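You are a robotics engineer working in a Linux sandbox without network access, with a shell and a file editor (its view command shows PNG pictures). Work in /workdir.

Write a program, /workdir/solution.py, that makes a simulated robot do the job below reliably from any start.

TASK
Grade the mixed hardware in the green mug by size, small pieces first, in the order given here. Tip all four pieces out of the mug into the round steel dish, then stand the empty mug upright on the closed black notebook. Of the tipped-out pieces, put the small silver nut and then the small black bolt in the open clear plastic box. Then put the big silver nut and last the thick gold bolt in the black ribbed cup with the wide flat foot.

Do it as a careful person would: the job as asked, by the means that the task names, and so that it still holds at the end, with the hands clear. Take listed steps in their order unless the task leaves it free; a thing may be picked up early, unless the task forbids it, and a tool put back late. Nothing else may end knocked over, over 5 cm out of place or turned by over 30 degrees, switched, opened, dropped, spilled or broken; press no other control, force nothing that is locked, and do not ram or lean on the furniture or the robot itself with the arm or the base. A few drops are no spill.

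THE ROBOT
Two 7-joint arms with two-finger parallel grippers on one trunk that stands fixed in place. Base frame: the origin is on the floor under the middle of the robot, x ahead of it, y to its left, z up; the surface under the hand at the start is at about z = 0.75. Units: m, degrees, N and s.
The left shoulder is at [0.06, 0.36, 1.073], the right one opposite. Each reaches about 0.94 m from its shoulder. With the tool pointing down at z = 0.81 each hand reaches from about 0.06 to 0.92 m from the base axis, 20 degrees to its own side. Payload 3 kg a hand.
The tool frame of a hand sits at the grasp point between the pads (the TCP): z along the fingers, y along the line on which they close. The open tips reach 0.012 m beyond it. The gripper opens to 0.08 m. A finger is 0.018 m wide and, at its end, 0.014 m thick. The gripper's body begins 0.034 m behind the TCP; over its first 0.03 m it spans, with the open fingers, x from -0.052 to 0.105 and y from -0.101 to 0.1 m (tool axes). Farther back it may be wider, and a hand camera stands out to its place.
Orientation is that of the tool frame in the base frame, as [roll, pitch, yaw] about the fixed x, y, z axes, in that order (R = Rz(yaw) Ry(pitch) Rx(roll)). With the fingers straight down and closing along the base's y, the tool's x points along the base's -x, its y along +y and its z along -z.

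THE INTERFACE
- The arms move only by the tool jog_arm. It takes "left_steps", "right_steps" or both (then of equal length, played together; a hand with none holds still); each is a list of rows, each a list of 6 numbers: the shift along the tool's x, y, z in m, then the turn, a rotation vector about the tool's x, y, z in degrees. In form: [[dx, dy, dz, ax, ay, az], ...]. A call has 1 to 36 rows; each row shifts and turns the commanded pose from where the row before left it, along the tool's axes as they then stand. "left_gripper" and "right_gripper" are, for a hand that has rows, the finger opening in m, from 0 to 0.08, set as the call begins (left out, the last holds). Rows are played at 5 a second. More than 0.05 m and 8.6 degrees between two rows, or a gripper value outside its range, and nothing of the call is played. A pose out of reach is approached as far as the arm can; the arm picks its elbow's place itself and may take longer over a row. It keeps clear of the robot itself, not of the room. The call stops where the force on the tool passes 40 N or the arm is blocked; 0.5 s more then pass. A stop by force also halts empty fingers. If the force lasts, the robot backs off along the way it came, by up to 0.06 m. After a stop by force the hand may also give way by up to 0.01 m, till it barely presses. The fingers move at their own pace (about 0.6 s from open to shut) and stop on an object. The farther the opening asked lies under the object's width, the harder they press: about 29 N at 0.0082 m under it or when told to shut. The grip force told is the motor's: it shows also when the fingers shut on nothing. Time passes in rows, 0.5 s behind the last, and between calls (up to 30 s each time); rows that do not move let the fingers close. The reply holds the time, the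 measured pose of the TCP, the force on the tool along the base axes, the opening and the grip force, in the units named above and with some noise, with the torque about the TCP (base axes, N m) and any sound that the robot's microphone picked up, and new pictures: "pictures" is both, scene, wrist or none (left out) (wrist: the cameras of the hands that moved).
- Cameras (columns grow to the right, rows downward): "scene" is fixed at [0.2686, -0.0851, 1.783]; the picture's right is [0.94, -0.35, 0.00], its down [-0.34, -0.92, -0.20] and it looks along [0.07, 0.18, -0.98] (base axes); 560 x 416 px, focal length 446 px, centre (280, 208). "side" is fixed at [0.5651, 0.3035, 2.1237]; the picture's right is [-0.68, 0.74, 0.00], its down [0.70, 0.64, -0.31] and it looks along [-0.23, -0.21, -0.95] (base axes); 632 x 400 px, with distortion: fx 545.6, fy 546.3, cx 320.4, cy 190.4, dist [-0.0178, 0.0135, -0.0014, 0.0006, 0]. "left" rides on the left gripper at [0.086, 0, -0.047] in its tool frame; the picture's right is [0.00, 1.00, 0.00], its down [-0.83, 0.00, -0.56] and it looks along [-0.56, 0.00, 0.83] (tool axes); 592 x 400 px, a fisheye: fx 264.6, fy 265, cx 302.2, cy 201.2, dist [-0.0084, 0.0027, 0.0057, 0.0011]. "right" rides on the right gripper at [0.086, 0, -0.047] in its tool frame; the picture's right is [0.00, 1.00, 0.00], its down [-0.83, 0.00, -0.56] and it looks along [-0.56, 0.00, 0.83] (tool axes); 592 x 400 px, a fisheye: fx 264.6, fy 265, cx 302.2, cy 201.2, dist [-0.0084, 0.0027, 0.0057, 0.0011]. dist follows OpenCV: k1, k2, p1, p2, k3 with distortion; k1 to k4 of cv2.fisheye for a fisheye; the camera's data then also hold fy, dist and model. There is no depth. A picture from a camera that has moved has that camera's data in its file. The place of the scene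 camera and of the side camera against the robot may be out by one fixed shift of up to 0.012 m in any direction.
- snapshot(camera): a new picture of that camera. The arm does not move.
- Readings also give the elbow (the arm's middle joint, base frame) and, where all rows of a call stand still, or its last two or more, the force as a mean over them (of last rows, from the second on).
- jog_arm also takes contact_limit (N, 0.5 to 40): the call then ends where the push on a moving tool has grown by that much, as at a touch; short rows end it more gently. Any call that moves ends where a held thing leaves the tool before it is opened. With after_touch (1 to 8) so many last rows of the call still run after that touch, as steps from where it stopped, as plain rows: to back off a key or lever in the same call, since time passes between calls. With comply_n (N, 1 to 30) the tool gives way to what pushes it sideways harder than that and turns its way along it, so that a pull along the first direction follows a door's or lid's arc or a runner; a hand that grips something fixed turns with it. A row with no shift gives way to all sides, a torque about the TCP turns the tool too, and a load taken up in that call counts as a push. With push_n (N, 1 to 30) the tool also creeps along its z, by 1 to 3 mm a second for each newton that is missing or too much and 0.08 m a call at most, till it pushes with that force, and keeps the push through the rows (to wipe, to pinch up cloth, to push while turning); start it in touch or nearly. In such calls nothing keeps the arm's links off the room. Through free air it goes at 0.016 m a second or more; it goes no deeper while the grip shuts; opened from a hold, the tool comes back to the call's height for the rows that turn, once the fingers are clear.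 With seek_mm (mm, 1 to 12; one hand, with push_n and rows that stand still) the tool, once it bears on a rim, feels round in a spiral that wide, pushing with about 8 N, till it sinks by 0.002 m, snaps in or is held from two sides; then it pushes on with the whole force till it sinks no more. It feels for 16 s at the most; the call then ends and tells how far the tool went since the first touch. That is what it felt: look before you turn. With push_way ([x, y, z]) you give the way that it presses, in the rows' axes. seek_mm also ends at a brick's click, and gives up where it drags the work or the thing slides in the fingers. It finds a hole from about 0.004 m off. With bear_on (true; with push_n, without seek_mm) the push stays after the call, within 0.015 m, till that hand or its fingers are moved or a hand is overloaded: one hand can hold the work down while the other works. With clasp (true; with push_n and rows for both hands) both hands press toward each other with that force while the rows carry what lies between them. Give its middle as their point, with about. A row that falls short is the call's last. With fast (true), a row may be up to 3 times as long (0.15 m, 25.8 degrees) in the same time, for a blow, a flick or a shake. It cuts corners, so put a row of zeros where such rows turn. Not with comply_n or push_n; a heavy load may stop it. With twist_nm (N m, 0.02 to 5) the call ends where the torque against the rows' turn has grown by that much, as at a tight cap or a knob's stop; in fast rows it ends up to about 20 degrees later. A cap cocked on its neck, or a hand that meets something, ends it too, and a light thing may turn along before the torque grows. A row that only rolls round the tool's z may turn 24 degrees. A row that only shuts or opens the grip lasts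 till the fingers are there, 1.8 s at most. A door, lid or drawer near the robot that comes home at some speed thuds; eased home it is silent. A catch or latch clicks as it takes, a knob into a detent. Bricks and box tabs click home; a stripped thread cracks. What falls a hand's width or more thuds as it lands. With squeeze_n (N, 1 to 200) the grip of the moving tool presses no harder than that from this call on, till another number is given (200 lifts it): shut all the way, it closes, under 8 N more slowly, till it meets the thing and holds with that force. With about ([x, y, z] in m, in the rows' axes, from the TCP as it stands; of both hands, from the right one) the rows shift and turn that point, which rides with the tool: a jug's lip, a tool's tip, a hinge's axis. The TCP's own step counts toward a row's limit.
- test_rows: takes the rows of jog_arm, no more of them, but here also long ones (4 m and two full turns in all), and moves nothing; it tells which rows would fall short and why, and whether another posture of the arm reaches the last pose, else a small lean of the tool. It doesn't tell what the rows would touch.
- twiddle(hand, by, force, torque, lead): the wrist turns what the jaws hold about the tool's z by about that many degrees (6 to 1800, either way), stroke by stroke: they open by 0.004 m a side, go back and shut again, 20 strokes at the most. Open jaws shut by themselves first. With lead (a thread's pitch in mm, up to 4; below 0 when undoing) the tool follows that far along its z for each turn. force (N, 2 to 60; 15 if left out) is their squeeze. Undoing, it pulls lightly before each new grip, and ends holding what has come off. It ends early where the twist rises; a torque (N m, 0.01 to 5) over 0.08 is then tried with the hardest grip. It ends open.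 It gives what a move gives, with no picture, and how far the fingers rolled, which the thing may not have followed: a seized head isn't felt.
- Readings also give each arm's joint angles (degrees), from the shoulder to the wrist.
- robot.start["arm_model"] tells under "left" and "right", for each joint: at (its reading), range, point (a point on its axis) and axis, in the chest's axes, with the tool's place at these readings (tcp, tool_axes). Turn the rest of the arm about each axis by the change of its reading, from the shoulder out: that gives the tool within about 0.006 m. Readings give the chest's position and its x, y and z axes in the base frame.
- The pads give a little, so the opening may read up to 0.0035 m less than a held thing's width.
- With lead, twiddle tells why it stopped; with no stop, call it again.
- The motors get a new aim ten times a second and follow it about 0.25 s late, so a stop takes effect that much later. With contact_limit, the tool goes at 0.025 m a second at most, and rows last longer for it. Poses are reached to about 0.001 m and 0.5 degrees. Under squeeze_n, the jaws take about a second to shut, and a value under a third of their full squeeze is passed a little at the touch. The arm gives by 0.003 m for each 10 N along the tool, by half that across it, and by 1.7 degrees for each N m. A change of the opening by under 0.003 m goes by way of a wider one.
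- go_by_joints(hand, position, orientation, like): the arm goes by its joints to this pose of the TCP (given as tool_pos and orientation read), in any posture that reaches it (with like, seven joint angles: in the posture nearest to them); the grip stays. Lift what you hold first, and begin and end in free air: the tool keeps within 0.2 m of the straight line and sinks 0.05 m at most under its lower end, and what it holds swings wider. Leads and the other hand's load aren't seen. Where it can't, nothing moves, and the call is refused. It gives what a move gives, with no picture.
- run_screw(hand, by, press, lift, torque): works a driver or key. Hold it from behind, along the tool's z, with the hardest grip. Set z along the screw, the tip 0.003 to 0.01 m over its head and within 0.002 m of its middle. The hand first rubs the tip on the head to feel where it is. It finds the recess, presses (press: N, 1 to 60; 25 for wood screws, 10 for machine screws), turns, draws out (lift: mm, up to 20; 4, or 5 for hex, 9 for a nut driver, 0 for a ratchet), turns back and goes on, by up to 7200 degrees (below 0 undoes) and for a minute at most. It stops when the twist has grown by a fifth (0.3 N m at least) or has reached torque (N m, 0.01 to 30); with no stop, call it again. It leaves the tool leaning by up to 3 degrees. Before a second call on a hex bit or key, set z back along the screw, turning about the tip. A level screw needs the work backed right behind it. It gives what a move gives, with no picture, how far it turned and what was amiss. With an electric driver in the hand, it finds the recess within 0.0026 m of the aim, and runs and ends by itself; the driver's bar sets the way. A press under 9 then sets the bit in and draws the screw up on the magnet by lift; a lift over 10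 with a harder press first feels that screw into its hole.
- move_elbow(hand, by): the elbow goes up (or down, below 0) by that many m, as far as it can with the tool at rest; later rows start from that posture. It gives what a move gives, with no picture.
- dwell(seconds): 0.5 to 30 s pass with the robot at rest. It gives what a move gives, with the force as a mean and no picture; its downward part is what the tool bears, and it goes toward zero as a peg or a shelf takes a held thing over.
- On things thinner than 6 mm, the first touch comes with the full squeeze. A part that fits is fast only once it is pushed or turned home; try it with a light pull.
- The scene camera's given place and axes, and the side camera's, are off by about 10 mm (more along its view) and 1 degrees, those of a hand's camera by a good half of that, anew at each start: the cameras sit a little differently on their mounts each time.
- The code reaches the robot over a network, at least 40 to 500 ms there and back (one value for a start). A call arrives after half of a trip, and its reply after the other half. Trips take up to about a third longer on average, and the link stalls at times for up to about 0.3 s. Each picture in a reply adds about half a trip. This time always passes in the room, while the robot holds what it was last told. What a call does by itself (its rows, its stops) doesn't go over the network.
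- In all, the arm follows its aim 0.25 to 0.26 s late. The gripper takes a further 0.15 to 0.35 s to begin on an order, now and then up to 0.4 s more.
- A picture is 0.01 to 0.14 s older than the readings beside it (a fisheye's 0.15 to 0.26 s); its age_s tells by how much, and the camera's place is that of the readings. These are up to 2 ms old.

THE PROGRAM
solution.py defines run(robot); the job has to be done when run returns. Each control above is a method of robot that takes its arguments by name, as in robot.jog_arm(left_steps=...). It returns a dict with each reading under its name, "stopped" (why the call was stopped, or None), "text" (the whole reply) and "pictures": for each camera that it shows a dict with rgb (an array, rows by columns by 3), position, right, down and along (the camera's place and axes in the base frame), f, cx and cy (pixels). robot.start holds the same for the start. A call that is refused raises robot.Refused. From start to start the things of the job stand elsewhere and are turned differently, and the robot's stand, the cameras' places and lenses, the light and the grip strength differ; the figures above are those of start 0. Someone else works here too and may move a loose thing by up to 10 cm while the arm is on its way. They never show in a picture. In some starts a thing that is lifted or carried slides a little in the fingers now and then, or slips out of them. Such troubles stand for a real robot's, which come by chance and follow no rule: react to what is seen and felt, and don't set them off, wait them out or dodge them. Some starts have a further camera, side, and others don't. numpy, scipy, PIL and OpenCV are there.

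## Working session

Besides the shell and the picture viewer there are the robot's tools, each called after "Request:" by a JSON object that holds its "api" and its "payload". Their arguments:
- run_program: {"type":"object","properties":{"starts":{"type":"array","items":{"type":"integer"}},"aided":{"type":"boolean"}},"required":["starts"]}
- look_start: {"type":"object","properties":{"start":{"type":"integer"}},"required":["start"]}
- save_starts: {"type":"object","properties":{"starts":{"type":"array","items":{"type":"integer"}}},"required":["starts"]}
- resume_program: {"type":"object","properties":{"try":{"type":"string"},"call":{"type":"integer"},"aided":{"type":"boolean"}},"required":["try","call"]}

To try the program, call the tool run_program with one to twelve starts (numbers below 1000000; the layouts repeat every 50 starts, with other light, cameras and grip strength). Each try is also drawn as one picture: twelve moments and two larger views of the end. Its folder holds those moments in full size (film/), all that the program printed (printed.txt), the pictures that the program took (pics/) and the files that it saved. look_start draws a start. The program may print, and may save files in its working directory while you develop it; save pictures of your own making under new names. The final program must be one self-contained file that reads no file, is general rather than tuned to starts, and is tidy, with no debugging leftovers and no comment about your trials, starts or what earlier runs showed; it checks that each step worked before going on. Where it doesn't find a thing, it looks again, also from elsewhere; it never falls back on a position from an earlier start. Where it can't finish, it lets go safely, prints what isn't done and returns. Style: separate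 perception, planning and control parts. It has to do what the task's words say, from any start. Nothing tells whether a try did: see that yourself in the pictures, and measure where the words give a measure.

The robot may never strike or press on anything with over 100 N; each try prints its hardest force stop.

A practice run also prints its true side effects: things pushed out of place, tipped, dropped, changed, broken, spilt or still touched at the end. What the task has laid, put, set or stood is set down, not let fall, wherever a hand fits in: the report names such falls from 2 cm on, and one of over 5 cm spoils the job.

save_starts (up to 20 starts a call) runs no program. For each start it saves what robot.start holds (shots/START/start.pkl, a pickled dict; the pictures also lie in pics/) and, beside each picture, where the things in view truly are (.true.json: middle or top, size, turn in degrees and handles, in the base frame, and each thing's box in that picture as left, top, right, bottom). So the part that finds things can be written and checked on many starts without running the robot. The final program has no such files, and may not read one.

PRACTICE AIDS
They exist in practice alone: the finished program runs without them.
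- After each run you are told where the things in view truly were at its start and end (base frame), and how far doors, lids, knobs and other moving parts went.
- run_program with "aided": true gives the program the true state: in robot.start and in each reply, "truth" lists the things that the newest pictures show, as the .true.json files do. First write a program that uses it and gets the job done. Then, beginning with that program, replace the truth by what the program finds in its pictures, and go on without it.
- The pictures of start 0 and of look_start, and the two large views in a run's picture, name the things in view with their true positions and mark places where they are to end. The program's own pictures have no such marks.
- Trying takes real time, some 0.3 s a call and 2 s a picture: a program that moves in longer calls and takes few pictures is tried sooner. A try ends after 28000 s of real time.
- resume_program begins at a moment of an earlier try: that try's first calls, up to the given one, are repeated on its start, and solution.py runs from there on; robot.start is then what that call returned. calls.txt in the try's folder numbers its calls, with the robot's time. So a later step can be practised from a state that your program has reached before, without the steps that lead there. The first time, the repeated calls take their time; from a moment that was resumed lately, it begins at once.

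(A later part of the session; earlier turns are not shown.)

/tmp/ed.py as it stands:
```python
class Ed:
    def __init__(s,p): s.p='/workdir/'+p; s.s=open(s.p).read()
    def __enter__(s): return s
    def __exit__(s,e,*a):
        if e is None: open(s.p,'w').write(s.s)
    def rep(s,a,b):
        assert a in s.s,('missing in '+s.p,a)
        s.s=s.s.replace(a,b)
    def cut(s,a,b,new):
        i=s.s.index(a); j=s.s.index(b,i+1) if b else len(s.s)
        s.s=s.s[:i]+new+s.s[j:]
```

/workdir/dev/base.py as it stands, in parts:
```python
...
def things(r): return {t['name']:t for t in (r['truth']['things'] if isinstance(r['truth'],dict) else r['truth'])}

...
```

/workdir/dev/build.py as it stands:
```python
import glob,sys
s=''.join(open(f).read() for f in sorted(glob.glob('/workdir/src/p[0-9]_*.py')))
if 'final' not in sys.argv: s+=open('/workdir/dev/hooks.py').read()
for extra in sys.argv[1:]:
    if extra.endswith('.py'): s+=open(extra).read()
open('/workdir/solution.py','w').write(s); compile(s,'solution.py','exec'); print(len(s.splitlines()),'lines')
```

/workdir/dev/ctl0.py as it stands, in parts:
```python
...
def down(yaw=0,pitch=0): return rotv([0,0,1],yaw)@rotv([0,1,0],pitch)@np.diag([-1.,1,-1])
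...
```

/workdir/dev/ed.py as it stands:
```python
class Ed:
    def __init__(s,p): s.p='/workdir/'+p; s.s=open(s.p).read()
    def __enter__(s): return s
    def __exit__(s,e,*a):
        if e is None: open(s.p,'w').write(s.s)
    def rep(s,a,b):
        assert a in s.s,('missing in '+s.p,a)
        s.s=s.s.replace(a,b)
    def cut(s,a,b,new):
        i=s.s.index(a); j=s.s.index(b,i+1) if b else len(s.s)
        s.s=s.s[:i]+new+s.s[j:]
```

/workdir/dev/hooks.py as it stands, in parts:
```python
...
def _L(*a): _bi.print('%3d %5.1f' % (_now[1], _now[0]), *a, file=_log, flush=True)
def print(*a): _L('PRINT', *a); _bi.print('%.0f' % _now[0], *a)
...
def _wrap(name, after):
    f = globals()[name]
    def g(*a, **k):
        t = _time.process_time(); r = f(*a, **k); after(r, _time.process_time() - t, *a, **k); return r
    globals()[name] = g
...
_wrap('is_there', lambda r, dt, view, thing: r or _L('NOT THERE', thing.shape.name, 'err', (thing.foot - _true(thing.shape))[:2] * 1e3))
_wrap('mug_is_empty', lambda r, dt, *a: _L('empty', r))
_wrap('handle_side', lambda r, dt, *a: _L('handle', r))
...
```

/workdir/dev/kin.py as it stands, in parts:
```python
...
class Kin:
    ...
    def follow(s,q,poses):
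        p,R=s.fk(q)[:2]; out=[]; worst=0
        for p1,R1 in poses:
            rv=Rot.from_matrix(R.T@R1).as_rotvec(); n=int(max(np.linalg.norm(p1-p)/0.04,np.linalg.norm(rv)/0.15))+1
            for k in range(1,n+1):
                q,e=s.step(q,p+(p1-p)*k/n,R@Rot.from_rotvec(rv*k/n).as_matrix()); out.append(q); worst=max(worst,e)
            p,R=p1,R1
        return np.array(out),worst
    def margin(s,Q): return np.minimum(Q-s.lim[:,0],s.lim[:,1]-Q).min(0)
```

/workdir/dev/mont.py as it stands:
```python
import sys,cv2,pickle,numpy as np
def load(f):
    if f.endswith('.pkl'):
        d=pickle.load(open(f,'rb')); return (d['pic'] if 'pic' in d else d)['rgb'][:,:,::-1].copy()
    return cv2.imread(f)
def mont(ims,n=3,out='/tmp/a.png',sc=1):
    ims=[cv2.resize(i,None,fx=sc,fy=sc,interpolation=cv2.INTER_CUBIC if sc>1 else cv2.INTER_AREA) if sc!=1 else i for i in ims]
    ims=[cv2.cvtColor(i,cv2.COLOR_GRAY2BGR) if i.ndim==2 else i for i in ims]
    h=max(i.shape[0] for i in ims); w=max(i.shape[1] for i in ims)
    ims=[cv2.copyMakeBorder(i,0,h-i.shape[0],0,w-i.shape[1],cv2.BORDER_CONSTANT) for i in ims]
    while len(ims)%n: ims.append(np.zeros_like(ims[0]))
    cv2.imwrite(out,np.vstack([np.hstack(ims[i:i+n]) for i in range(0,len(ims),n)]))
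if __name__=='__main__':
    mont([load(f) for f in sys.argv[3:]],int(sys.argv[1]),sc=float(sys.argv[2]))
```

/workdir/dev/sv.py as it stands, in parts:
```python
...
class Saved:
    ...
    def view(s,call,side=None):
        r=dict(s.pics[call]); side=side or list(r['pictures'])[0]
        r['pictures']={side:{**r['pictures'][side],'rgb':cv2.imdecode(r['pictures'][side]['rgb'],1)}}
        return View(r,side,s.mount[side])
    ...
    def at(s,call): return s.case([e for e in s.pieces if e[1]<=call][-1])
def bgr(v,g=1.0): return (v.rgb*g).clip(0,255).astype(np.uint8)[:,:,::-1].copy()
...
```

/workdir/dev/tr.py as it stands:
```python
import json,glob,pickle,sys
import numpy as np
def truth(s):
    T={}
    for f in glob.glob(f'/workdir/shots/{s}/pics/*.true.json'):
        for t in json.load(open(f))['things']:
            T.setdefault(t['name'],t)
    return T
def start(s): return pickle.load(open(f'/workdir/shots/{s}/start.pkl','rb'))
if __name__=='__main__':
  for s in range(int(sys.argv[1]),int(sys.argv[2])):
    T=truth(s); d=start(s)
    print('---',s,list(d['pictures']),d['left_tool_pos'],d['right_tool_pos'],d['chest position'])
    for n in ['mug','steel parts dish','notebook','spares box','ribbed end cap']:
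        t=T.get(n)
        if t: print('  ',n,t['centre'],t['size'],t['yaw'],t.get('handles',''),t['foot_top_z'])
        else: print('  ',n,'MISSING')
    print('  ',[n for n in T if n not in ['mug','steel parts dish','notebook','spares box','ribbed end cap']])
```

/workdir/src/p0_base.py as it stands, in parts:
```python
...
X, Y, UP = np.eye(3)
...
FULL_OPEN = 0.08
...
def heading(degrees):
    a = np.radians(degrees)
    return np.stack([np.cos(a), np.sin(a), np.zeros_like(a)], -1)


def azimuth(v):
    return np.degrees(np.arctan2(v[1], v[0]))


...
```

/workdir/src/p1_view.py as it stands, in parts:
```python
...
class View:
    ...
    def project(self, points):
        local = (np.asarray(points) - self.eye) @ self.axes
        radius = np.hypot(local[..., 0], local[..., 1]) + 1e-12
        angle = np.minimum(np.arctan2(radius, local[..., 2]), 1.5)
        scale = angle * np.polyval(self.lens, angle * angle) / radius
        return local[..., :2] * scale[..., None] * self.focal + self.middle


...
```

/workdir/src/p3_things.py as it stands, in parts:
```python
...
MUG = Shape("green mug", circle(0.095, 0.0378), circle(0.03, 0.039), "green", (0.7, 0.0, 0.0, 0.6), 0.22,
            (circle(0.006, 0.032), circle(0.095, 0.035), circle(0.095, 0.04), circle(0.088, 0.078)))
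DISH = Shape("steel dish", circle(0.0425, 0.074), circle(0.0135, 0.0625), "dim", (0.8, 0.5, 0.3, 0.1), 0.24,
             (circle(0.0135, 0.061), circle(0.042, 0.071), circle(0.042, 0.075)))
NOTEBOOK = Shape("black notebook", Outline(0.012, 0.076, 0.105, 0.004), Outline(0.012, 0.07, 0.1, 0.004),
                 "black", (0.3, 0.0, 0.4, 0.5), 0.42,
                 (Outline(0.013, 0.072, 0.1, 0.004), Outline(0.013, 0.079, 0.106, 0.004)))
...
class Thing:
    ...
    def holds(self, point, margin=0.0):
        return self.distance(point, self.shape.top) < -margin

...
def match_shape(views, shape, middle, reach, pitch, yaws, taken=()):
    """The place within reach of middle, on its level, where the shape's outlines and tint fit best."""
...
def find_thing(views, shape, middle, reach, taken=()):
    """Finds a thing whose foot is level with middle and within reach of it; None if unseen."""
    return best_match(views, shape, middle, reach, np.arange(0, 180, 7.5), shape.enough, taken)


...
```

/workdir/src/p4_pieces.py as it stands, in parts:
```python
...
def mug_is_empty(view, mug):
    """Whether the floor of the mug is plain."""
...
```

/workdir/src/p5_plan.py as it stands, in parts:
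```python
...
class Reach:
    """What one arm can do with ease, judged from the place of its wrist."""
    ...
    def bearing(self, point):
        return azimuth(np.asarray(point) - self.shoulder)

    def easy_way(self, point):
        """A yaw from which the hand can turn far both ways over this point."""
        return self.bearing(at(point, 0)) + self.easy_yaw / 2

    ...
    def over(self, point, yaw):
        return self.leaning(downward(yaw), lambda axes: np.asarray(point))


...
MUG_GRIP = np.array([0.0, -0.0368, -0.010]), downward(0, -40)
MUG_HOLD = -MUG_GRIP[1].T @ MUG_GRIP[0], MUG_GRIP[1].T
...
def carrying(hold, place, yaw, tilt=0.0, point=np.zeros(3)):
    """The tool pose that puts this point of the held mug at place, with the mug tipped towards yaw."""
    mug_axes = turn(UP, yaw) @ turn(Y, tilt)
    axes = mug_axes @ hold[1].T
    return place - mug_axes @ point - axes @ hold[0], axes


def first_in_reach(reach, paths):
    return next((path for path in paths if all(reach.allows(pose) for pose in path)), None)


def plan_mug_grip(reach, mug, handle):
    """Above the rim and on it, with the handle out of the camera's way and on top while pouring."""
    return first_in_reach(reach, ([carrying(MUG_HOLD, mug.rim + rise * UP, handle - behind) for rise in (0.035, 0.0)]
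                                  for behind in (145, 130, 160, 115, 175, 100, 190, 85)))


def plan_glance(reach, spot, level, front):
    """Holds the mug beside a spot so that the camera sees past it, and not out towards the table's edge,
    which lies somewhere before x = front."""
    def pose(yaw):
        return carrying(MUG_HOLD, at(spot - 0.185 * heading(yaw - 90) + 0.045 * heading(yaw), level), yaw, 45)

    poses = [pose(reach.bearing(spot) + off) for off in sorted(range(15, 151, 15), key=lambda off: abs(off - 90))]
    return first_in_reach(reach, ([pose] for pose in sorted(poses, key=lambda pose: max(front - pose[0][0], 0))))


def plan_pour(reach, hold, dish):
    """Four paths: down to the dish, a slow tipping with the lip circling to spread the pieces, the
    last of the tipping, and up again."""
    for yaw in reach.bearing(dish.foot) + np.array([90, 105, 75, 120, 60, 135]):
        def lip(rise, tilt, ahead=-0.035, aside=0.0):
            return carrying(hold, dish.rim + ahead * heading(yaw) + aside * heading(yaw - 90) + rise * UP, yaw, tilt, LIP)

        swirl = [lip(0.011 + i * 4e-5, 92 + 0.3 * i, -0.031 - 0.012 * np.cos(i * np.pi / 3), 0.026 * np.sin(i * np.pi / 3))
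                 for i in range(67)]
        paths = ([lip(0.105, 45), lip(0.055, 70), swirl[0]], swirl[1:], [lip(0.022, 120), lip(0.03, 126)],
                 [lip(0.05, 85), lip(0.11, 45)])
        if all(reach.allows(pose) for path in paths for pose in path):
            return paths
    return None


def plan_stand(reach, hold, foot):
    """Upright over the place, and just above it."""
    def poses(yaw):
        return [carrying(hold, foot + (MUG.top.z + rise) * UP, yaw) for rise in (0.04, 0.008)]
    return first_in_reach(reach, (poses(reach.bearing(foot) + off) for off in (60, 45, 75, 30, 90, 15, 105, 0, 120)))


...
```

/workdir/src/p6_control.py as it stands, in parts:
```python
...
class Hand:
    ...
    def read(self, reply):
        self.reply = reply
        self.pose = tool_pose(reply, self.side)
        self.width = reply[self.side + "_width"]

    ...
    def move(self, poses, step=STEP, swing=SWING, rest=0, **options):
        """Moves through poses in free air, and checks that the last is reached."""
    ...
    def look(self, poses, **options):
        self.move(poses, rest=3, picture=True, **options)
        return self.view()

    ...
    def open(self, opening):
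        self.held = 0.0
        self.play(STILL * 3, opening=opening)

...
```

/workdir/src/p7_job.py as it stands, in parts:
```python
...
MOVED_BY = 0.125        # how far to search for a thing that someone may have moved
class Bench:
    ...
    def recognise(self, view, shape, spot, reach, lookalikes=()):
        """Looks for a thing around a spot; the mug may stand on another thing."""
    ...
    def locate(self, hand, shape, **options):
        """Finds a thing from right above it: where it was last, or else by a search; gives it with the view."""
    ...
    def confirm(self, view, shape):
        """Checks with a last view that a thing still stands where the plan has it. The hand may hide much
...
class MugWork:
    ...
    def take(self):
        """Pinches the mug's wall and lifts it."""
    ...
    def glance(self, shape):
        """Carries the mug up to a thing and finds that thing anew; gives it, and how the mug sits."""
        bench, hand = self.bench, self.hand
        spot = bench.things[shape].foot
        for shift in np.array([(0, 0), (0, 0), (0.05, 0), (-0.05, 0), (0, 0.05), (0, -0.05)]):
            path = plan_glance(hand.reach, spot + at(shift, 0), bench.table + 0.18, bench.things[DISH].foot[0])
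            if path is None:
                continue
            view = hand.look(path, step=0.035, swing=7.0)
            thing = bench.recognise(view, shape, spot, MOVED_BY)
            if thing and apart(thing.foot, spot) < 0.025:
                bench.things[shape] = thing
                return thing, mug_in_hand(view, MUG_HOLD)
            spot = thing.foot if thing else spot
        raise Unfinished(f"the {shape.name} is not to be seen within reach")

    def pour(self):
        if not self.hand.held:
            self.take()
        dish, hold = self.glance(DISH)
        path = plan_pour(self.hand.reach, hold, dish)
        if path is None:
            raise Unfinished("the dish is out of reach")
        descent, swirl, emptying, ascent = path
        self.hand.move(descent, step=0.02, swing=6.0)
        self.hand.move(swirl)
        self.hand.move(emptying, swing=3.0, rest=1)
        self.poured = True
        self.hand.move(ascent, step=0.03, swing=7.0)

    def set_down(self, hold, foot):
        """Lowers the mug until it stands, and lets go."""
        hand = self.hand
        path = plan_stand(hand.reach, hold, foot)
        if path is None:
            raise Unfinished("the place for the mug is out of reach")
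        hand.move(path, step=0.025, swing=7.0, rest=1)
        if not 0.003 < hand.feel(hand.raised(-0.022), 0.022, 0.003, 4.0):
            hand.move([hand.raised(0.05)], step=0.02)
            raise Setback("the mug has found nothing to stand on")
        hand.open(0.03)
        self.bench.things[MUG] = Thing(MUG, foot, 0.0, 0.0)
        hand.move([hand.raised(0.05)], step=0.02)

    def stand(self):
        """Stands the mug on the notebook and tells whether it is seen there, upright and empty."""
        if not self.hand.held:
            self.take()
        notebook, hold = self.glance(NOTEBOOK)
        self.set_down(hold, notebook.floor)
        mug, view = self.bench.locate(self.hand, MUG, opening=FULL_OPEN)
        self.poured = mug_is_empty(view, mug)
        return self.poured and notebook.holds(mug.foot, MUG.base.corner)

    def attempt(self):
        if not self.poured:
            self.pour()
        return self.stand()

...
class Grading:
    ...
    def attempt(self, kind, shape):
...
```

```bash
cd /workdir && cat > dev/t25.py <<'EOF'
exec(open('/workdir/dev/sv.py').read())
import tr, kin
reach=Reach([0.06,-0.36,1.073])
for s in range(40):
    T=tr.truth(s); K=kin.Kin(tr.start(s),'right')
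    if not all(n in T for n in ('mug','steel parts dish','notebook')): print(s,'?'); continue
    mug=Thing(MUG,at(np.array(T['mug']['centre'])+[0,0.019,0],.75),0,1); dish=Thing(DISH,at(T['steel parts dish']['centre'],.75),0,1); nb=Thing(NOTEBOOK,at(T['notebook']['centre'],.75),0,1)
    above,on=plan_mug_grip(reach,mug,268); lift=(on[0]+0.06*UP,on[1])
    q,_=K.follow(K.at.copy(),[reach.over(at(mug.foot,.92),reach.easy_way(mug.foot)),above,on,lift]); q=q[-1]
    g=plan_glance(reach,dish.foot,.93,dish.foot[0]); P=plan_pour(reach,MUG_HOLD,dish); g2=plan_glance(reach,nb.foot,.93,dish.foot[0])
    Q,e=K.follow(q,g); Q2,e2=K.follow(Q[-1],sum(P,[])+g2+plan_stand(reach,MUG_HOLD,nb.floor))
    rim=g[0][0]+g[0][1]@MUG_HOLD[0]
    print(s,'mug',mug.foot[:2]*1e3,'dish',dish.foot[:2]*1e3,'yaw %.0f'%((azimuth(g[0][1][:,1])-90)%360),'tcp',g[0][0][:2]*1e3,'rim',rim[:2]*1e3,'e %.1f %.1f'%(e*1e3,e2*1e3),'margin',K.margin(Q).min().round(),K.margin(Q).argmin(),'nb tcp',g2[0][0][:2]*1e3)
EOF
OMP_NUM_THREADS=1 python3 dev/t25.py
```

```text
0 mug [ 400. -179.] dish [370.  24.] yaw 201 tcp [ 387.929 -127.922] rim [ 394.572 -164.802] e 0.0 0.2 margin 16.0 3 nb tcp [ 443.138 -116.24 ]
1 mug [ 350. -229.] dish [338. -16.] yaw 201 tcp [ 355.851 -167.931] rim [ 362.475 -204.815] e 0.0 0.2 margin 7.0 3 nb tcp [ 470.031 -162.528]
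2 mug [ 350. -179.] dish [294.  67.] yaw 196 tcp [299.129 -85.891] rim [ 302.655 -123.197] e 0.0 0.2 margin 9.0 3 nb tcp [ 439.362 -129.786]
3 mug [ 350. -279.] dish [400.  67.] yaw 201 tcp [418.95  -84.798] rim [ 425.84  -121.633] e 0.0 0.2 margin 20.0 3 nb tcp [ 483.259 -186.485]
4 mug [ 350. -179.] dish [403. 142.] yaw 206 tcp [432.977  -8.011] rim [442.537 -44.244] e 0.0 0.2 margin 24.0 3 nb tcp [ 433.419 -117.407]
5 mug [ 350. -229.] dish [408.  41.] yaw 199 tcp [ 420.513 -111.464] rim [ 425.839 -148.557] e 0.0 0.2 margin 21.0 3 nb tcp [ 408.313 -179.824]
6 mug [ 350. -229.] dish [391.  94.] yaw 204 tcp [416.379 -56.857] rim [424.827 -93.365] e 0.0 0.2 margin 21.0 3 nb tcp [ 401.16  -221.715]
7 mug [ 350. -229.] dish [317. -54.] yaw 65 tcp [198.758  43.061] rim [168.405  65.035] e 0.1 0.2 margin 8.0 3 nb tcp [ 435.256 -170.377]
8 mug [ 400. -179.] dish [335.  67.] yaw 207 tcp [369.052 -82.138] rim [ 379.595 -118.098] e 0.0 0.2 margin 18.0 3 nb tcp [437.317 -66.685]
9 mug [ 350. -229.] dish [303. -12.] yaw 70 tcp [176.598  74.165] rim [144.411  93.354] e 0.2 0.2 margin 8.0 3 nb tcp [ 428.624 -165.071]
10 mug [ 350. -279.] dish [315. -98.] yaw 61 tcp [204.182   7.457] rim [175.518  31.595] e 0.2 0.2 margin 3.0 3 nb tcp [ 407.151 -216.256]
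11 mug [ 350. -279.] dish [ 340. -107.] yaw 57 tcp [236.17    5.344] rim [209.113  31.27 ] e 0.1 0.2 margin 6.0 3 nb tcp [ 433.165 -207.575]
12 mug [ 350. -279.] dish [308. -96.] yaw 62 tcp [195.332   7.479] rim [166.246  31.106] e 0.2 0.1 margin 4.0 3 nb tcp [ 447.121 -206.475]
13 mug [ 350. -229.] dish [287.  -1.] yaw 73 tcp [156.791  79.297] rim [123.761  96.995] e 0.2 0.2 margin 8.0 3 nb tcp [ 436.241 -133.21 ]
14 mug [ 400. -229.] dish [453.  40.] yaw 196 tcp [ 456.071 -112.946] rim [ 459.095 -150.297] e 0.0 0.2 margin 27.0 3 nb tcp [ 477.195 -192.238]
15 mug [ 350. -229.] dish [305. -47.] yaw 67 tcp [183.485  45.93 ] rim [152.393  66.846] e 0.2 0.2 margin 8.0 3 nb tcp [418.963 -82.642]
16 mug [ 550. -229.] dish [557.  48.] yaw 189 tcp [ 543.741 -104.401] rim [ 542.765 -141.861] e 0.0 0.2 margin 43.0 3 nb tcp [ 650.212 -137.592]
17 mug [ 350. -229.] dish [363. -22.] yaw 198 tcp [ 373.058 -174.646] rim [ 377.786 -211.819] e 0.0 0.2 margin 9.0 3 nb tcp [ 474.428 -181.124]
18 mug [ 350. -279.] dish [296. -84.] yaw 64 tcp [178.622  14.103] rim [148.464  36.345] e 0.2 0.1 margin 3.0 3 nb tcp [ 434.821 -181.603]
19 mug [ 350. -229.] dish [303. -65.] yaw 66 tcp [183.838  30.928] rim [153.276  52.612] e 0.2 0.2 margin 6.0 3 nb tcp [ 451.213 -143.788]
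20 mug [ 350. -179.] dish [414.  65.] yaw 200 tcp [429.598 -87.179] rim [ 435.673 -124.157] e 0.0 0.2 margin 23.0 3 nb tcp [ 423.952 -179.948]
21 mug [ 350. -229.] dish [417. 106.] yaw 203 tcp [438.789 -45.417] rim [446.368 -82.116] e 0.0 0.2 margin 22.0 3 nb tcp [ 432.6   -163.907]
22 mug [ 350. -229.] dish [341. -41.] yaw 64 tcp [225.078  58.82 ] rim [195.251  81.504] e 0.2 0.1 margin 10.0 3 nb tcp [ 427.75  -162.918]
23 mug [ 350. -229.] dish [360. -84.] yaw 58 tcp [255.167  27.408] rim [227.878  53.09 ] e 0.1 0.2 margin 10.0 3 nb tcp [ 425.067 -141.362]
24 mug [ 350. -229.] dish [321. -39.] yaw 66 tcp [201.229  56.167] rim [170.529  77.655] e 0.2 0.2 margin 9.0 3 nb tcp [ 409.458 -143.232]
25 mug [ 400. -279.] dish [ 367. -144.] yaw 50 tcp [277.572 -19.886] rim [253.861   9.132] e 0.1 0.2 margin 11.0 3 nb tcp [ 437.871 -179.082]
26 mug [ 400. -279.] dish [364. -51.] yaw 60 tcp [253.751  55.052] rim [225.218  79.344] e 0.1 0.1 margin 13.0 3 nb tcp [ 472.094 -201.637]
27 mug [ 350. -179.] dish [324. -38.] yaw 66 tcp [204.618  57.654] rim [174.006  79.268] e 0.2 0.2 margin 12.0 3 nb tcp [ 440.409 -100.235]
28 mug [ 400. -229.] dish [383.  -8.] yaw 197 tcp [ 391.285 -160.752] rim [ 395.581 -197.978] e 0.0 0.2 margin 13.0 3 nb tcp [ 459.983 -144.408]
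29 mug [ 350. -179.] dish [335.  -2.] yaw 202 tcp [ 356.593 -153.445] rim [ 364.124 -190.154] e 0.0 0.2 margin 9.0 3 nb tcp [ 433.702 -100.295]
30 mug [ 400. -229.] dish [377.  -6.] yaw 198 tcp [ 387.14 -158.64] rim [ 391.888 -195.811] e 0.0 0.2 margin 13.0 3 nb tcp [ 457.389 -158.395]
31 mug [ 350. -279.] dish [284. 102.] yaw 199 tcp [296.742 -50.445] rim [302.124 -87.53 ] e 0.0 0.2 margin 12.0 3 nb tcp [ 437.624 -186.542]
32 mug [ 350. -229.] dish [327.  -8.] yaw 203 tcp [ 349.514 -159.311] rim [ 357.268 -195.973] e 0.0 0.2 margin 7.0 3 nb tcp [ 403.778 -194.173]
33 mug [ 400. -229.] dish [344.  34.] yaw 204 tcp [ 370.196 -116.717] rim [ 378.841 -153.179] e 0.0 0.2 margin 14.0 3 nb tcp [ 438.942 -176.742]
34 mug [ 400. -279.] dish [445. -24.] yaw 191 tcp [ 436.345 -176.732] rim [ 436.499 -214.204] e 0.0 0.2 margin 19.0 3 nb tcp [ 527.248 -173.282]
35 mug [ 350. -279.] dish [ 313. -118.] yaw 59 tcp [206.023  -8.649] rim [178.24   16.498] e 0.2 0.2 margin 3.0 3 nb tcp [ 449.19  -201.134]
36 mug [ 400. -179.] dish [382. -33.] yaw 195 tcp [ 384.899 -185.949] rim [ 387.881 -223.303] e 0.0 0.2 margin 10.0 3 nb tcp [ 484.148 -130.408]
37 mug [ 500. -179.] dish [578.  73.] yaw 190 tcp [566.096 -79.513] rim [ 565.452 -116.98 ] e 0.0 0.2 margin 50.0 3 nb tcp [ 584.294 -215.602]
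38 mug [ 400. -229.] dish [411.  35.] yaw 198 tcp [ 421.724 -117.6  ] rim [ 426.614 -154.753] e 0.0 0.2 margin 22.0 3 nb tcp [493.777 -95.679]
39 mug [ 350. -229.] dish [338. -27.] yaw 65 tcp [219.472  69.71 ] rim [189.053  91.595] e 0.2 0.1 margin 10.0 3 nb tcp [ 456.041 -167.614]
```

```bash
cd /workdir && grep -n -A3 "^ 13 " runs/023_start100/log.txt | cut -c1-160; cat > /tmp/a.py <<'EOF'
exec(open('/workdir/dev/sv.py').read())
S=Saved('023_start100')
ims=[]
e=[e for e in S.things if e[3] in('steel dish','black notebook') and len(e[2])==1][:2]
for x in e:
    v=S.view(*x[2][0]); im=bgr(v,1.1); im[v.clear==0]//=2
    yaw=azimuth(v.tool[1][:,1])-90
    for b,col in ((45,(0,0,255)),(60,(255,0,0)),(80,(0,255,255))):
        c=at(v.tool[0]+0.155*heading(yaw-b),0.792); p=v.project(c+0.074*heading(np.arange(0,360,10.)))
        cv2.polylines(im,[p.astype(np.int32)],True,col,1)
    ims.append(im)
cv2.imwrite('/tmp/a.png',np.hstack(ims))
EOF
python3 /tmp/a.py
```

```text
31: 13  68.8   . r jog 10  [280.9 -26.9 923.1] w6.2 f [ 1.   0.7 -3.2] q [ 25 -12  34 155   4  36 -86] PIC 
32: 13  68.8 find steel dish 1 r0.12 z750 0.49 at [369.6  23.2] err [-0.4 -0.8]
33: 13  68.8 silhouette 0.94 [-0.9  0.7  1.7]
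34: 13  68.8 inhand pivot 2 tilt 43 true 43
35- 14  73.6   . r jog 18  [432.7  19.  843.1] w6.1 f [-0.5 -0.1 -2.9] q [ 43  29  18 121 -70  70 -31]  
36- 15  81.7   . r jog 36  [426.7  24.2 843.8] w6.1 f [ 0.2 -0.8 -4. ] q [ 50  34  16 118 -72  81 -28]  
37- 16  88.5   . r jog 30  [422.3  27.5 844.6] w6.1 f [-0.1 -0.6 -2.7] q [ 53  38  15 115 -75  90 -25]  
```

View /tmp/a.png

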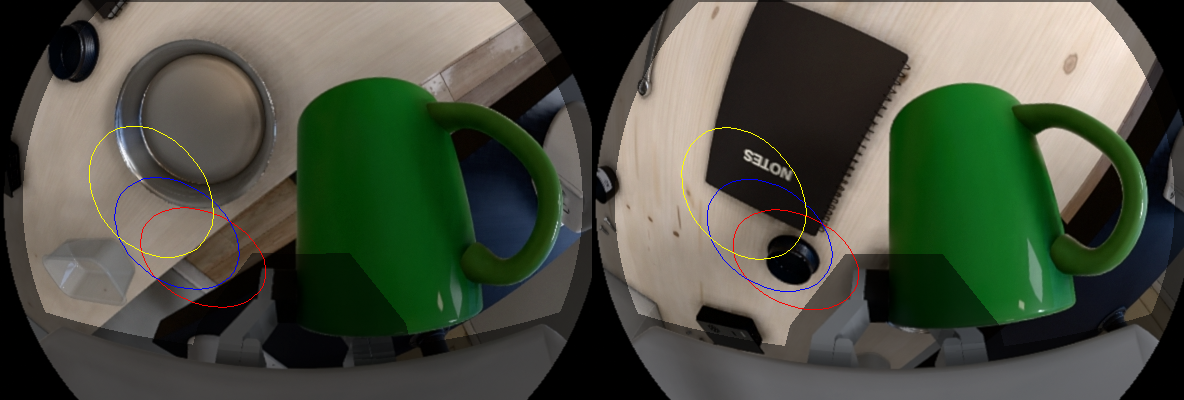

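```bash
cd /workdir && cat > /tmp/e.py <<'EOF'
import sys; sys.path.insert(0,'/workdir/dev')
from ed import Ed
with Ed('src/p5_plan.py') as e:
    e.cut('def plan_glance(','def plan_pour(','''def plan_glance(reach, spot, level, front):
    """Holds the mug beside a spot, with the spot on its right where the camera sees past it, and not out
    towards the table's edge, which lies somewhere before x = front."""
    options = []
    for off, aside in itertools.product(range(15, 151, 15), (105, 90, 75, 60)):
        yaw = reach.bearing(spot) + off
        pose = carrying(MUG_HOLD, at(spot - 0.15 * heading(yaw - aside), level), yaw, 45, MUG_GRIP[0])
        options.append((abs(off - 90) - 1.5 * aside + 1e4 * max(front - pose[0][0], 0), [pose]))
    return first_in_reach(reach, (path for _, path in sorted(options, key=by_cost)))


''')
with Ed('src/p7_job.py') as e:
    e.rep('''bench.table + 0.18, bench.things[DISH].foot[0])''','''bench.table + 0.175, bench.things[DISH].foot[0])''')
    e.rep('''        self.hand.move(descent, step=0.02, swing=6.0)
''','''        self.bench.confirm(self.hand.look(descent[:1], step=0.025, swing=7.0), DISH)
        self.hand.move(descent[1:], step=0.02, swing=6.0)
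''')
    e.rep('''    def set_down(self, hold, foot):
        """Lowers the mug until it stands, and lets go."""
        hand = self.hand
        path = plan_stand(hand.reach, hold, foot)
''','''    def set_down(self, hold, foot):
        """Lowers the mug until it stands, and lets go."""
        hand = self.hand
        path = plan_stand(hand.reach, hold, foot)
''')
EOF
python3 /tmp/e.py; sed -i 's/,\.93,/,.925,/g; s/azimuth(g\[0\]\[1\]\[:,1\])-90)%360)/azimuth(g[0][1][:,1])-90)%360),"aside %.0f"%wrap(azimuth(g[0][1][:,1])-90-azimuth(dish.foot-g[0][0]))/' dev/t25.py; OMP_NUM_THREADS=1 python3 dev/t25.py | sed 's/\.[0-9]\{2,3\}//g'
```

```text
0 mug [ 400. -179.] dish [370.  24.] yaw 201 aside 105 tcp [ 385 -125] rim [ 392 -162] e 0.0 0.2 margin 16.0 3 nb tcp [ 445 -113]
1 mug [ 350. -229.] dish [338. -16.] yaw 201 aside 105 tcp [ 353 -165] rim [ 360 -202] e 0.0 0.2 margin 7.0 3 nb tcp [ 472 -160 ]
2 mug [ 350. -179.] dish [294.  67.] yaw 196 aside 105 tcp [297 -82] rim [ 300 -120 ] e 0.0 0.2 margin 10.0 3 nb tcp [ 441 -127]
3 mug [ 350. -279.] dish [400.  67.] yaw 201 aside 105 tcp [416 -82] rim [ 423 -118] e 0.0 0.2 margin 20.0 3 nb tcp [ 486 -184]
4 mug [ 350. -179.] dish [403. 142.] yaw 206 aside 105 tcp [430  -5] rim [440 -41] e 0.0 0.2 margin 24.0 3 nb tcp [ 435 -115]
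5 mug [ 350. -229.] dish [408.  41.] yaw 199 aside 105 tcp [ 418 -108] rim [ 423 -145] e 0.0 0.2 margin 21.0 3 nb tcp [ 411 -177]
6 mug [ 350. -229.] dish [391.  94.] yaw 204 aside 105 tcp [414  -54] rim [422 -90.7  ] e 0.0 0.2 margin 21.0 3 nb tcp [ 393 -181]
7 mug [ 350. -229.] dish [317. -54.] yaw 200 aside 90 tcp [ 368 -194] rim [ 374 -231] e 0.0 0.2 margin 7.0 3 nb tcp [ 438 -168]
8 mug [ 400. -179.] dish [335.  67.] yaw 207 aside 105 tcp [366 -79] rim [ 377 -115] e 0.0 0.2 margin 18.0 3 nb tcp [439 -64 ]
9 mug [ 350. -229.] dish [303. -12.] yaw 205 aside 90 tcp [ 366 -147] rim [ 375  -184] e 0.0 0.1 margin 11.0 3 nb tcp [ 431 -162]
10 mug [ 350. -279.] dish [315. -98.] yaw 196 aside 75 tcp [ 391 -226] rim [ 394 -264] e 0.0 0.2 margin 8.0 3 nb tcp [ 410 -214]
11 mug [ 350. -279.] dish [ 340. -107.] yaw 192 aside 75 tcp [ 408 -240] rim [ 409 -277] e 0.0 0.2 margin 10.0 3 nb tcp [ 436 -205]
12 mug [ 350. -279.] dish [308. -96.] yaw 197 aside 75 tcp [ 387 -223] rim [ 390 -260] e 0.0 0.2 margin 7.0 3 nb tcp [ 450 -204]
13 mug [ 350. -229.] dish [287.  -1.] yaw 208 aside 90 tcp [ 356 -133] rim [ 367 -169] e 0.0 0.2 margin 11.0 3 nb tcp [ 438  -130]
14 mug [ 400. -229.] dish [453.  40.] yaw 196 aside 105 tcp [ 454 -109] rim [ 457 -147] e 0.0 0.2 margin 27.0 3 nb tcp [ 480 -190]
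15 mug [ 350. -229.] dish [305. -47.] yaw 202 aside 90 tcp [ 361 -186] rim [ 368 -222] e 0.0 0.2 margin 6.0 3 nb tcp [421 -80]
16 mug [ 550. -229.] dish [557.  48.] yaw 189 aside 90 tcp [581 -99] rim [ 580  -137] e 0.0 0.2 margin 51.0 3 nb tcp [ 653 -135]
17 mug [ 350. -229.] dish [363. -22.] yaw 198 aside 105 tcp [ 371 -171] rim [ 375 -208] e 0.0 0.2 margin 9.0 3 nb tcp [ 477 -179]
18 mug [ 350. -279.] dish [296. -84.] yaw 199 aside 75 tcp [ 380  -207] rim [ 386 -244 ] e 0.0 0.2 margin 8.0 3 nb tcp [ 437 -179]
19 mug [ 350. -229.] dish [303. -65.] yaw 201 aside 75 tcp [ 390  -187] rim [ 396 -224] e 0.0 0.2 margin 11.0 3 nb tcp [ 453 -141]
20 mug [ 350. -179.] dish [414.  65.] yaw 200 aside 105 tcp [427 -84] rim [ 433 -121] e 0.0 0.2 margin 23.0 3 nb tcp [ 413 -140]
21 mug [ 350. -229.] dish [417. 106.] yaw 203 aside 105 tcp [436 -42] rim [444 -79.4  ] e 0.0 0.2 margin 22.0 3 nb tcp [ 435 -161]
22 mug [ 350. -229.] dish [341. -41.] yaw 199 aside 90 tcp [ 388 -183] rim [ 393 -220] e 0.0 0.1 margin 11.0 3 nb tcp [ 430 -160]
23 mug [ 350. -229.] dish [360. -84.] yaw 193 aside 90 tcp [ 392 -230] rim [ 393 -267] e 0.0 0.1 margin 8.0 3 nb tcp [ 427 -139]
24 mug [ 350. -229.] dish [321. -39.] yaw 201 aside 90 tcp [ 374 -179] rim [ 380  -216] e 0.0 0.2 margin 9.0 3 nb tcp [ 412 -140]
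25 mug [ 400. -279.] dish [ 367. -144.] yaw 185 aside 75 tcp [ 418 -284] rim [ 414 -322] e 0.0 0.2 margin 10.0 3 nb tcp [ 440 -177 ]
26 mug [ 400. -279.] dish [364. -51.] yaw 180 aside 90 tcp [ 365 -200] rim [ 358 -237] e 0.0 0.1 margin 6.0 3 nb tcp [ 475 -199 ]
27 mug [ 350. -179.] dish [324. -38.] yaw 201 aside 90 tcp [ 376 -178] rim [ 383 -215 ] e 0.0 0.2 margin 9.0 3 nb tcp [442 -97]
28 mug [ 400. -229.] dish [383.  -8.] yaw 197 aside 105 tcp [ 389 -157] rim [ 393 -195] e 0.0 0.2 margin 13.0 3 nb tcp [ 462 -142]
29 mug [ 350. -179.] dish [335.  -2.] yaw 202 aside 105 tcp [ 354 -150] rim [ 362 -187] e 0.0 0.2 margin 9.0 3 nb tcp [436 -97]
30 mug [ 400. -229.] dish [377.  -6.] yaw 198 aside 105 tcp [ 385 -155] rim [ 390 -192] e 0.0 0.2 margin 13.0 3 nb tcp [ 460 -156]
31 mug [ 350. -279.] dish [284. 102.] yaw 199 aside 105 tcp [294 -47 ] rim [300 -84] e 0.0 0.2 margin 12.0 3 nb tcp [ 440 -184]
32 mug [ 350. -229.] dish [327.  -8.] yaw 203 aside 105 tcp [ 347 -156] rim [ 355  -193] e 0.0 0.2 margin 7.0 3 nb tcp [ 406 -192]
33 mug [ 400. -229.] dish [344.  34.] yaw 204 aside 105 tcp [ 368 -114] rim [ 376 -150] e 0.0 0.2 margin 14.0 3 nb tcp [ 441 -174]
34 mug [ 400. -279.] dish [445. -24.] yaw 191 aside 90 tcp [ 473 -171] rim [ 474 -208] e 0.0 0.2 margin 25.0 3 nb tcp [ 530 -171]
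35 mug [ 350. -279.] dish [ 313. -118.] yaw 194 aside 60 tcp [ 416 -226] rim [ 418 -263] e 0.0 0.2 margin 12.0 3 nb tcp [ 452 -199]
36 mug [ 400. -179.] dish [382. -33.] yaw 195 aside 105 tcp [ 383 -182] rim [ 386 -220 ] e 0.0 0.2 margin 10.0 3 nb tcp [ 486 -128]
37 mug [ 500. -179.] dish [578.  73.] yaw 190 aside 90 tcp [603 -74] rim [ 603 -112] e 0.0 0.2 margin 51.0 3 nb tcp [ 585 -212]
38 mug [ 400. -229.] dish [411.  35.] yaw 198 aside 105 tcp [ 419 -114 ] rim [ 424 -151] e 0.0 0.2 margin 22.0 3 nb tcp [496 -93]
39 mug [ 350. -229.] dish [338. -27.] yaw 185 aside 90 tcp [ 351 -176] rim [ 347 -213] e 0.0 0.1 margin 6.0 3 nb tcp [ 458 -165]
```

```bash
cd /workdir && cat > dev/t26.py <<'EOF'
exec(open('/workdir/dev/sv.py').read())
rs=np.random.default_rng(0)
for d in sorted(glob.glob('/workdir/runs/01[78]_*')+glob.glob('/workdir/runs/023_start10[0134]')):
    n=d.split('/')[-1]; S=Saved(n)
    nb=[e for e in S.things if e[3]=='black notebook' and e[6]][-1]; th=Thing(NOTEBOOK,*nb[6])
    m=[e for e in S.things if e[3]=='green mug' and e[1]>nb[1]][-1]; v=S.view(*m[2][0])
    sc=lambda p: match_shape([v],NOTEBOOK,p,0.004,0.002,[th.yaw]).score
    f=find_thing([v],NOTEBOOK,th.foot,0.125)
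    print(n,'glance %.2f'%th.score,(th.foot-nb[7])[:2]*1e3,'there %.2f'%sc(th.foot),'3cm %.2f'%max(sc(th.foot+0.03*heading(a)) for a in range(0,360,60)),'6cm %.2f'%max(sc(th.foot+0.06*heading(a)) for a in range(0,360,60)), f and ('%.2f'%f.score,(f.foot-nb[7])[:2]*1e3))
EOF
OMP_NUM_THREADS=1 python3 dev/t26.py
```

```text
017_start19 glance 0.72 [-1.6 -0.4] there 0.65 3cm 0.41 6cm 0.31 ('0.55', array([-0.8, -0.4]))
017_start20 glance 0.74 [-1.6 -1.6] there 0.66 3cm 0.43 6cm 0.40 ('0.66', array([ 1.6, -0.8]))
017_start21 glance 0.75 [-2.   0.4] there 0.60 3cm 0.37 6cm 0.35 ('0.55', array([0.8, 6. ]))
017_start22 glance 0.80 [-1.4  0. ] there 0.65 3cm 0.41 6cm 0.21 ('0.65', array([-0.2,  0. ]))
017_start23 glance 0.75 [-1.8  1.4] there 0.57 3cm 0.36 6cm 0.35 ('0.57', array([-1.,  5.]))
017_start24 glance 0.72 [-0.2 -0.6] there 0.62 3cm 0.40 6cm 0.35 ('0.62', array([-0.2, -0.6]))
017_start25 glance 0.66 [-2.8 -1.8] there 0.59 3cm 0.37 6cm 0.28 ('0.58', array([-0.8,  0.2]))
017_start26 glance 0.65 [-1.  -0.6] there 0.58 3cm 0.36 6cm 0.34 ('0.51', array([1. , 4.2]))
018_start27 glance 0.68 [0.  0.4] there 0.64 3cm 0.41 6cm 0.21 ('0.54', array([4.8, 2.4]))
018_start28 glance 0.78 [-1.  -0.8] there 0.63 3cm 0.40 6cm 0.37 ('0.63', array([0.2, 4. ]))
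018_start29 glance 0.77 [-1.4 -1. ] there 0.65 3cm 0.39 6cm 0.20 ('0.65', array([-1.4,  1. ]))
018_start30 glance 0.74 [1.  0.4] there 0.67 3cm 0.38 6cm 0.24 ('0.63', array([3., 4.]))
018_start31 glance 0.69 [-1.2  0.2] there 0.72 3cm 0.39 6cm 0.24 ('0.60', array([-1.2, -0.2]))
018_start32 glance 0.65 [-4.4 -0.2] there 0.69 3cm 0.42 6cm 0.38 ('0.53', array([-1.2, -1. ]))
018_start33 glance 0.72 [-3.8  0. ] there 0.63 3cm 0.39 6cm 0.30 ('0.54', array([3.4, 0. ]))
018_start34 glance 0.69 [ 0.8 -1. ] there 0.64 3cm 0.40 6cm 0.32 ('0.56', array([ 4.8, -1. ]))
023_start100 glance 0.80 [-0.4 -1.4] there 0.66 3cm 0.41 6cm 0.31 ('0.65', array([ 4.4, -0.6]))
023_start101 glance 0.77 [0.4 0.6] there 0.62 3cm 0.36 6cm 0.23 ('0.59', array([5.2, 0.6]))
023_start103 glance 0.77 [ 0.4 -1.2] there 0.65 3cm 0.42 6cm 0.33 ('0.65', array([ 6. , -1.2]))
023_start104 glance 0.80 [-2.4  0.6] there 0.68 3cm 0.44 6cm 0.22 ('0.67', array([-1.6, -0.2]))
```

```bash
cd /workdir && cat > /tmp/e.py <<'EOF'
import sys; sys.path.insert(0,'/workdir/dev')
from ed import Ed
with Ed('src/p7_job.py') as e:
    e.cut('    def stand(self):','    def attempt(self):\n        if not self.poured','''    def stand(self):
        """Stands the mug on the notebook and tells whether it is seen there, upright and empty."""
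        bench = self.bench
        if not self.hand.held:
            self.take()
        notebook, hold = self.glance(NOTEBOOK)
        self.set_down(hold, notebook.floor)
        mug, view = bench.locate(self.hand, MUG, opening=FULL_OPEN)
        notebook = bench.things[NOTEBOOK] = bench.recognise(view, NOTEBOOK, notebook.foot, MOVED_BY) or notebook
        self.poured = mug_is_empty(view, mug)
        return self.poured and notebook.holds(mug.foot, MUG.base.corner)

''')
with Ed('dev/hooks.py') as e:
    e.rep("_wrap('mug_is_empty'","_wrap('is_there', lambda r, dt, view, thing: thing.shape is DISH and view.key[1] == 'right' and _L('confirm dish %.2f' % match_shape([view], thing.shape, thing.foot, 0.004, 0.002, [0.0]).score))\n_wrap('mug_is_empty'")
EOF
python3 /tmp/e.py
python3 dev/build.py
```

```text
1700 lines
```

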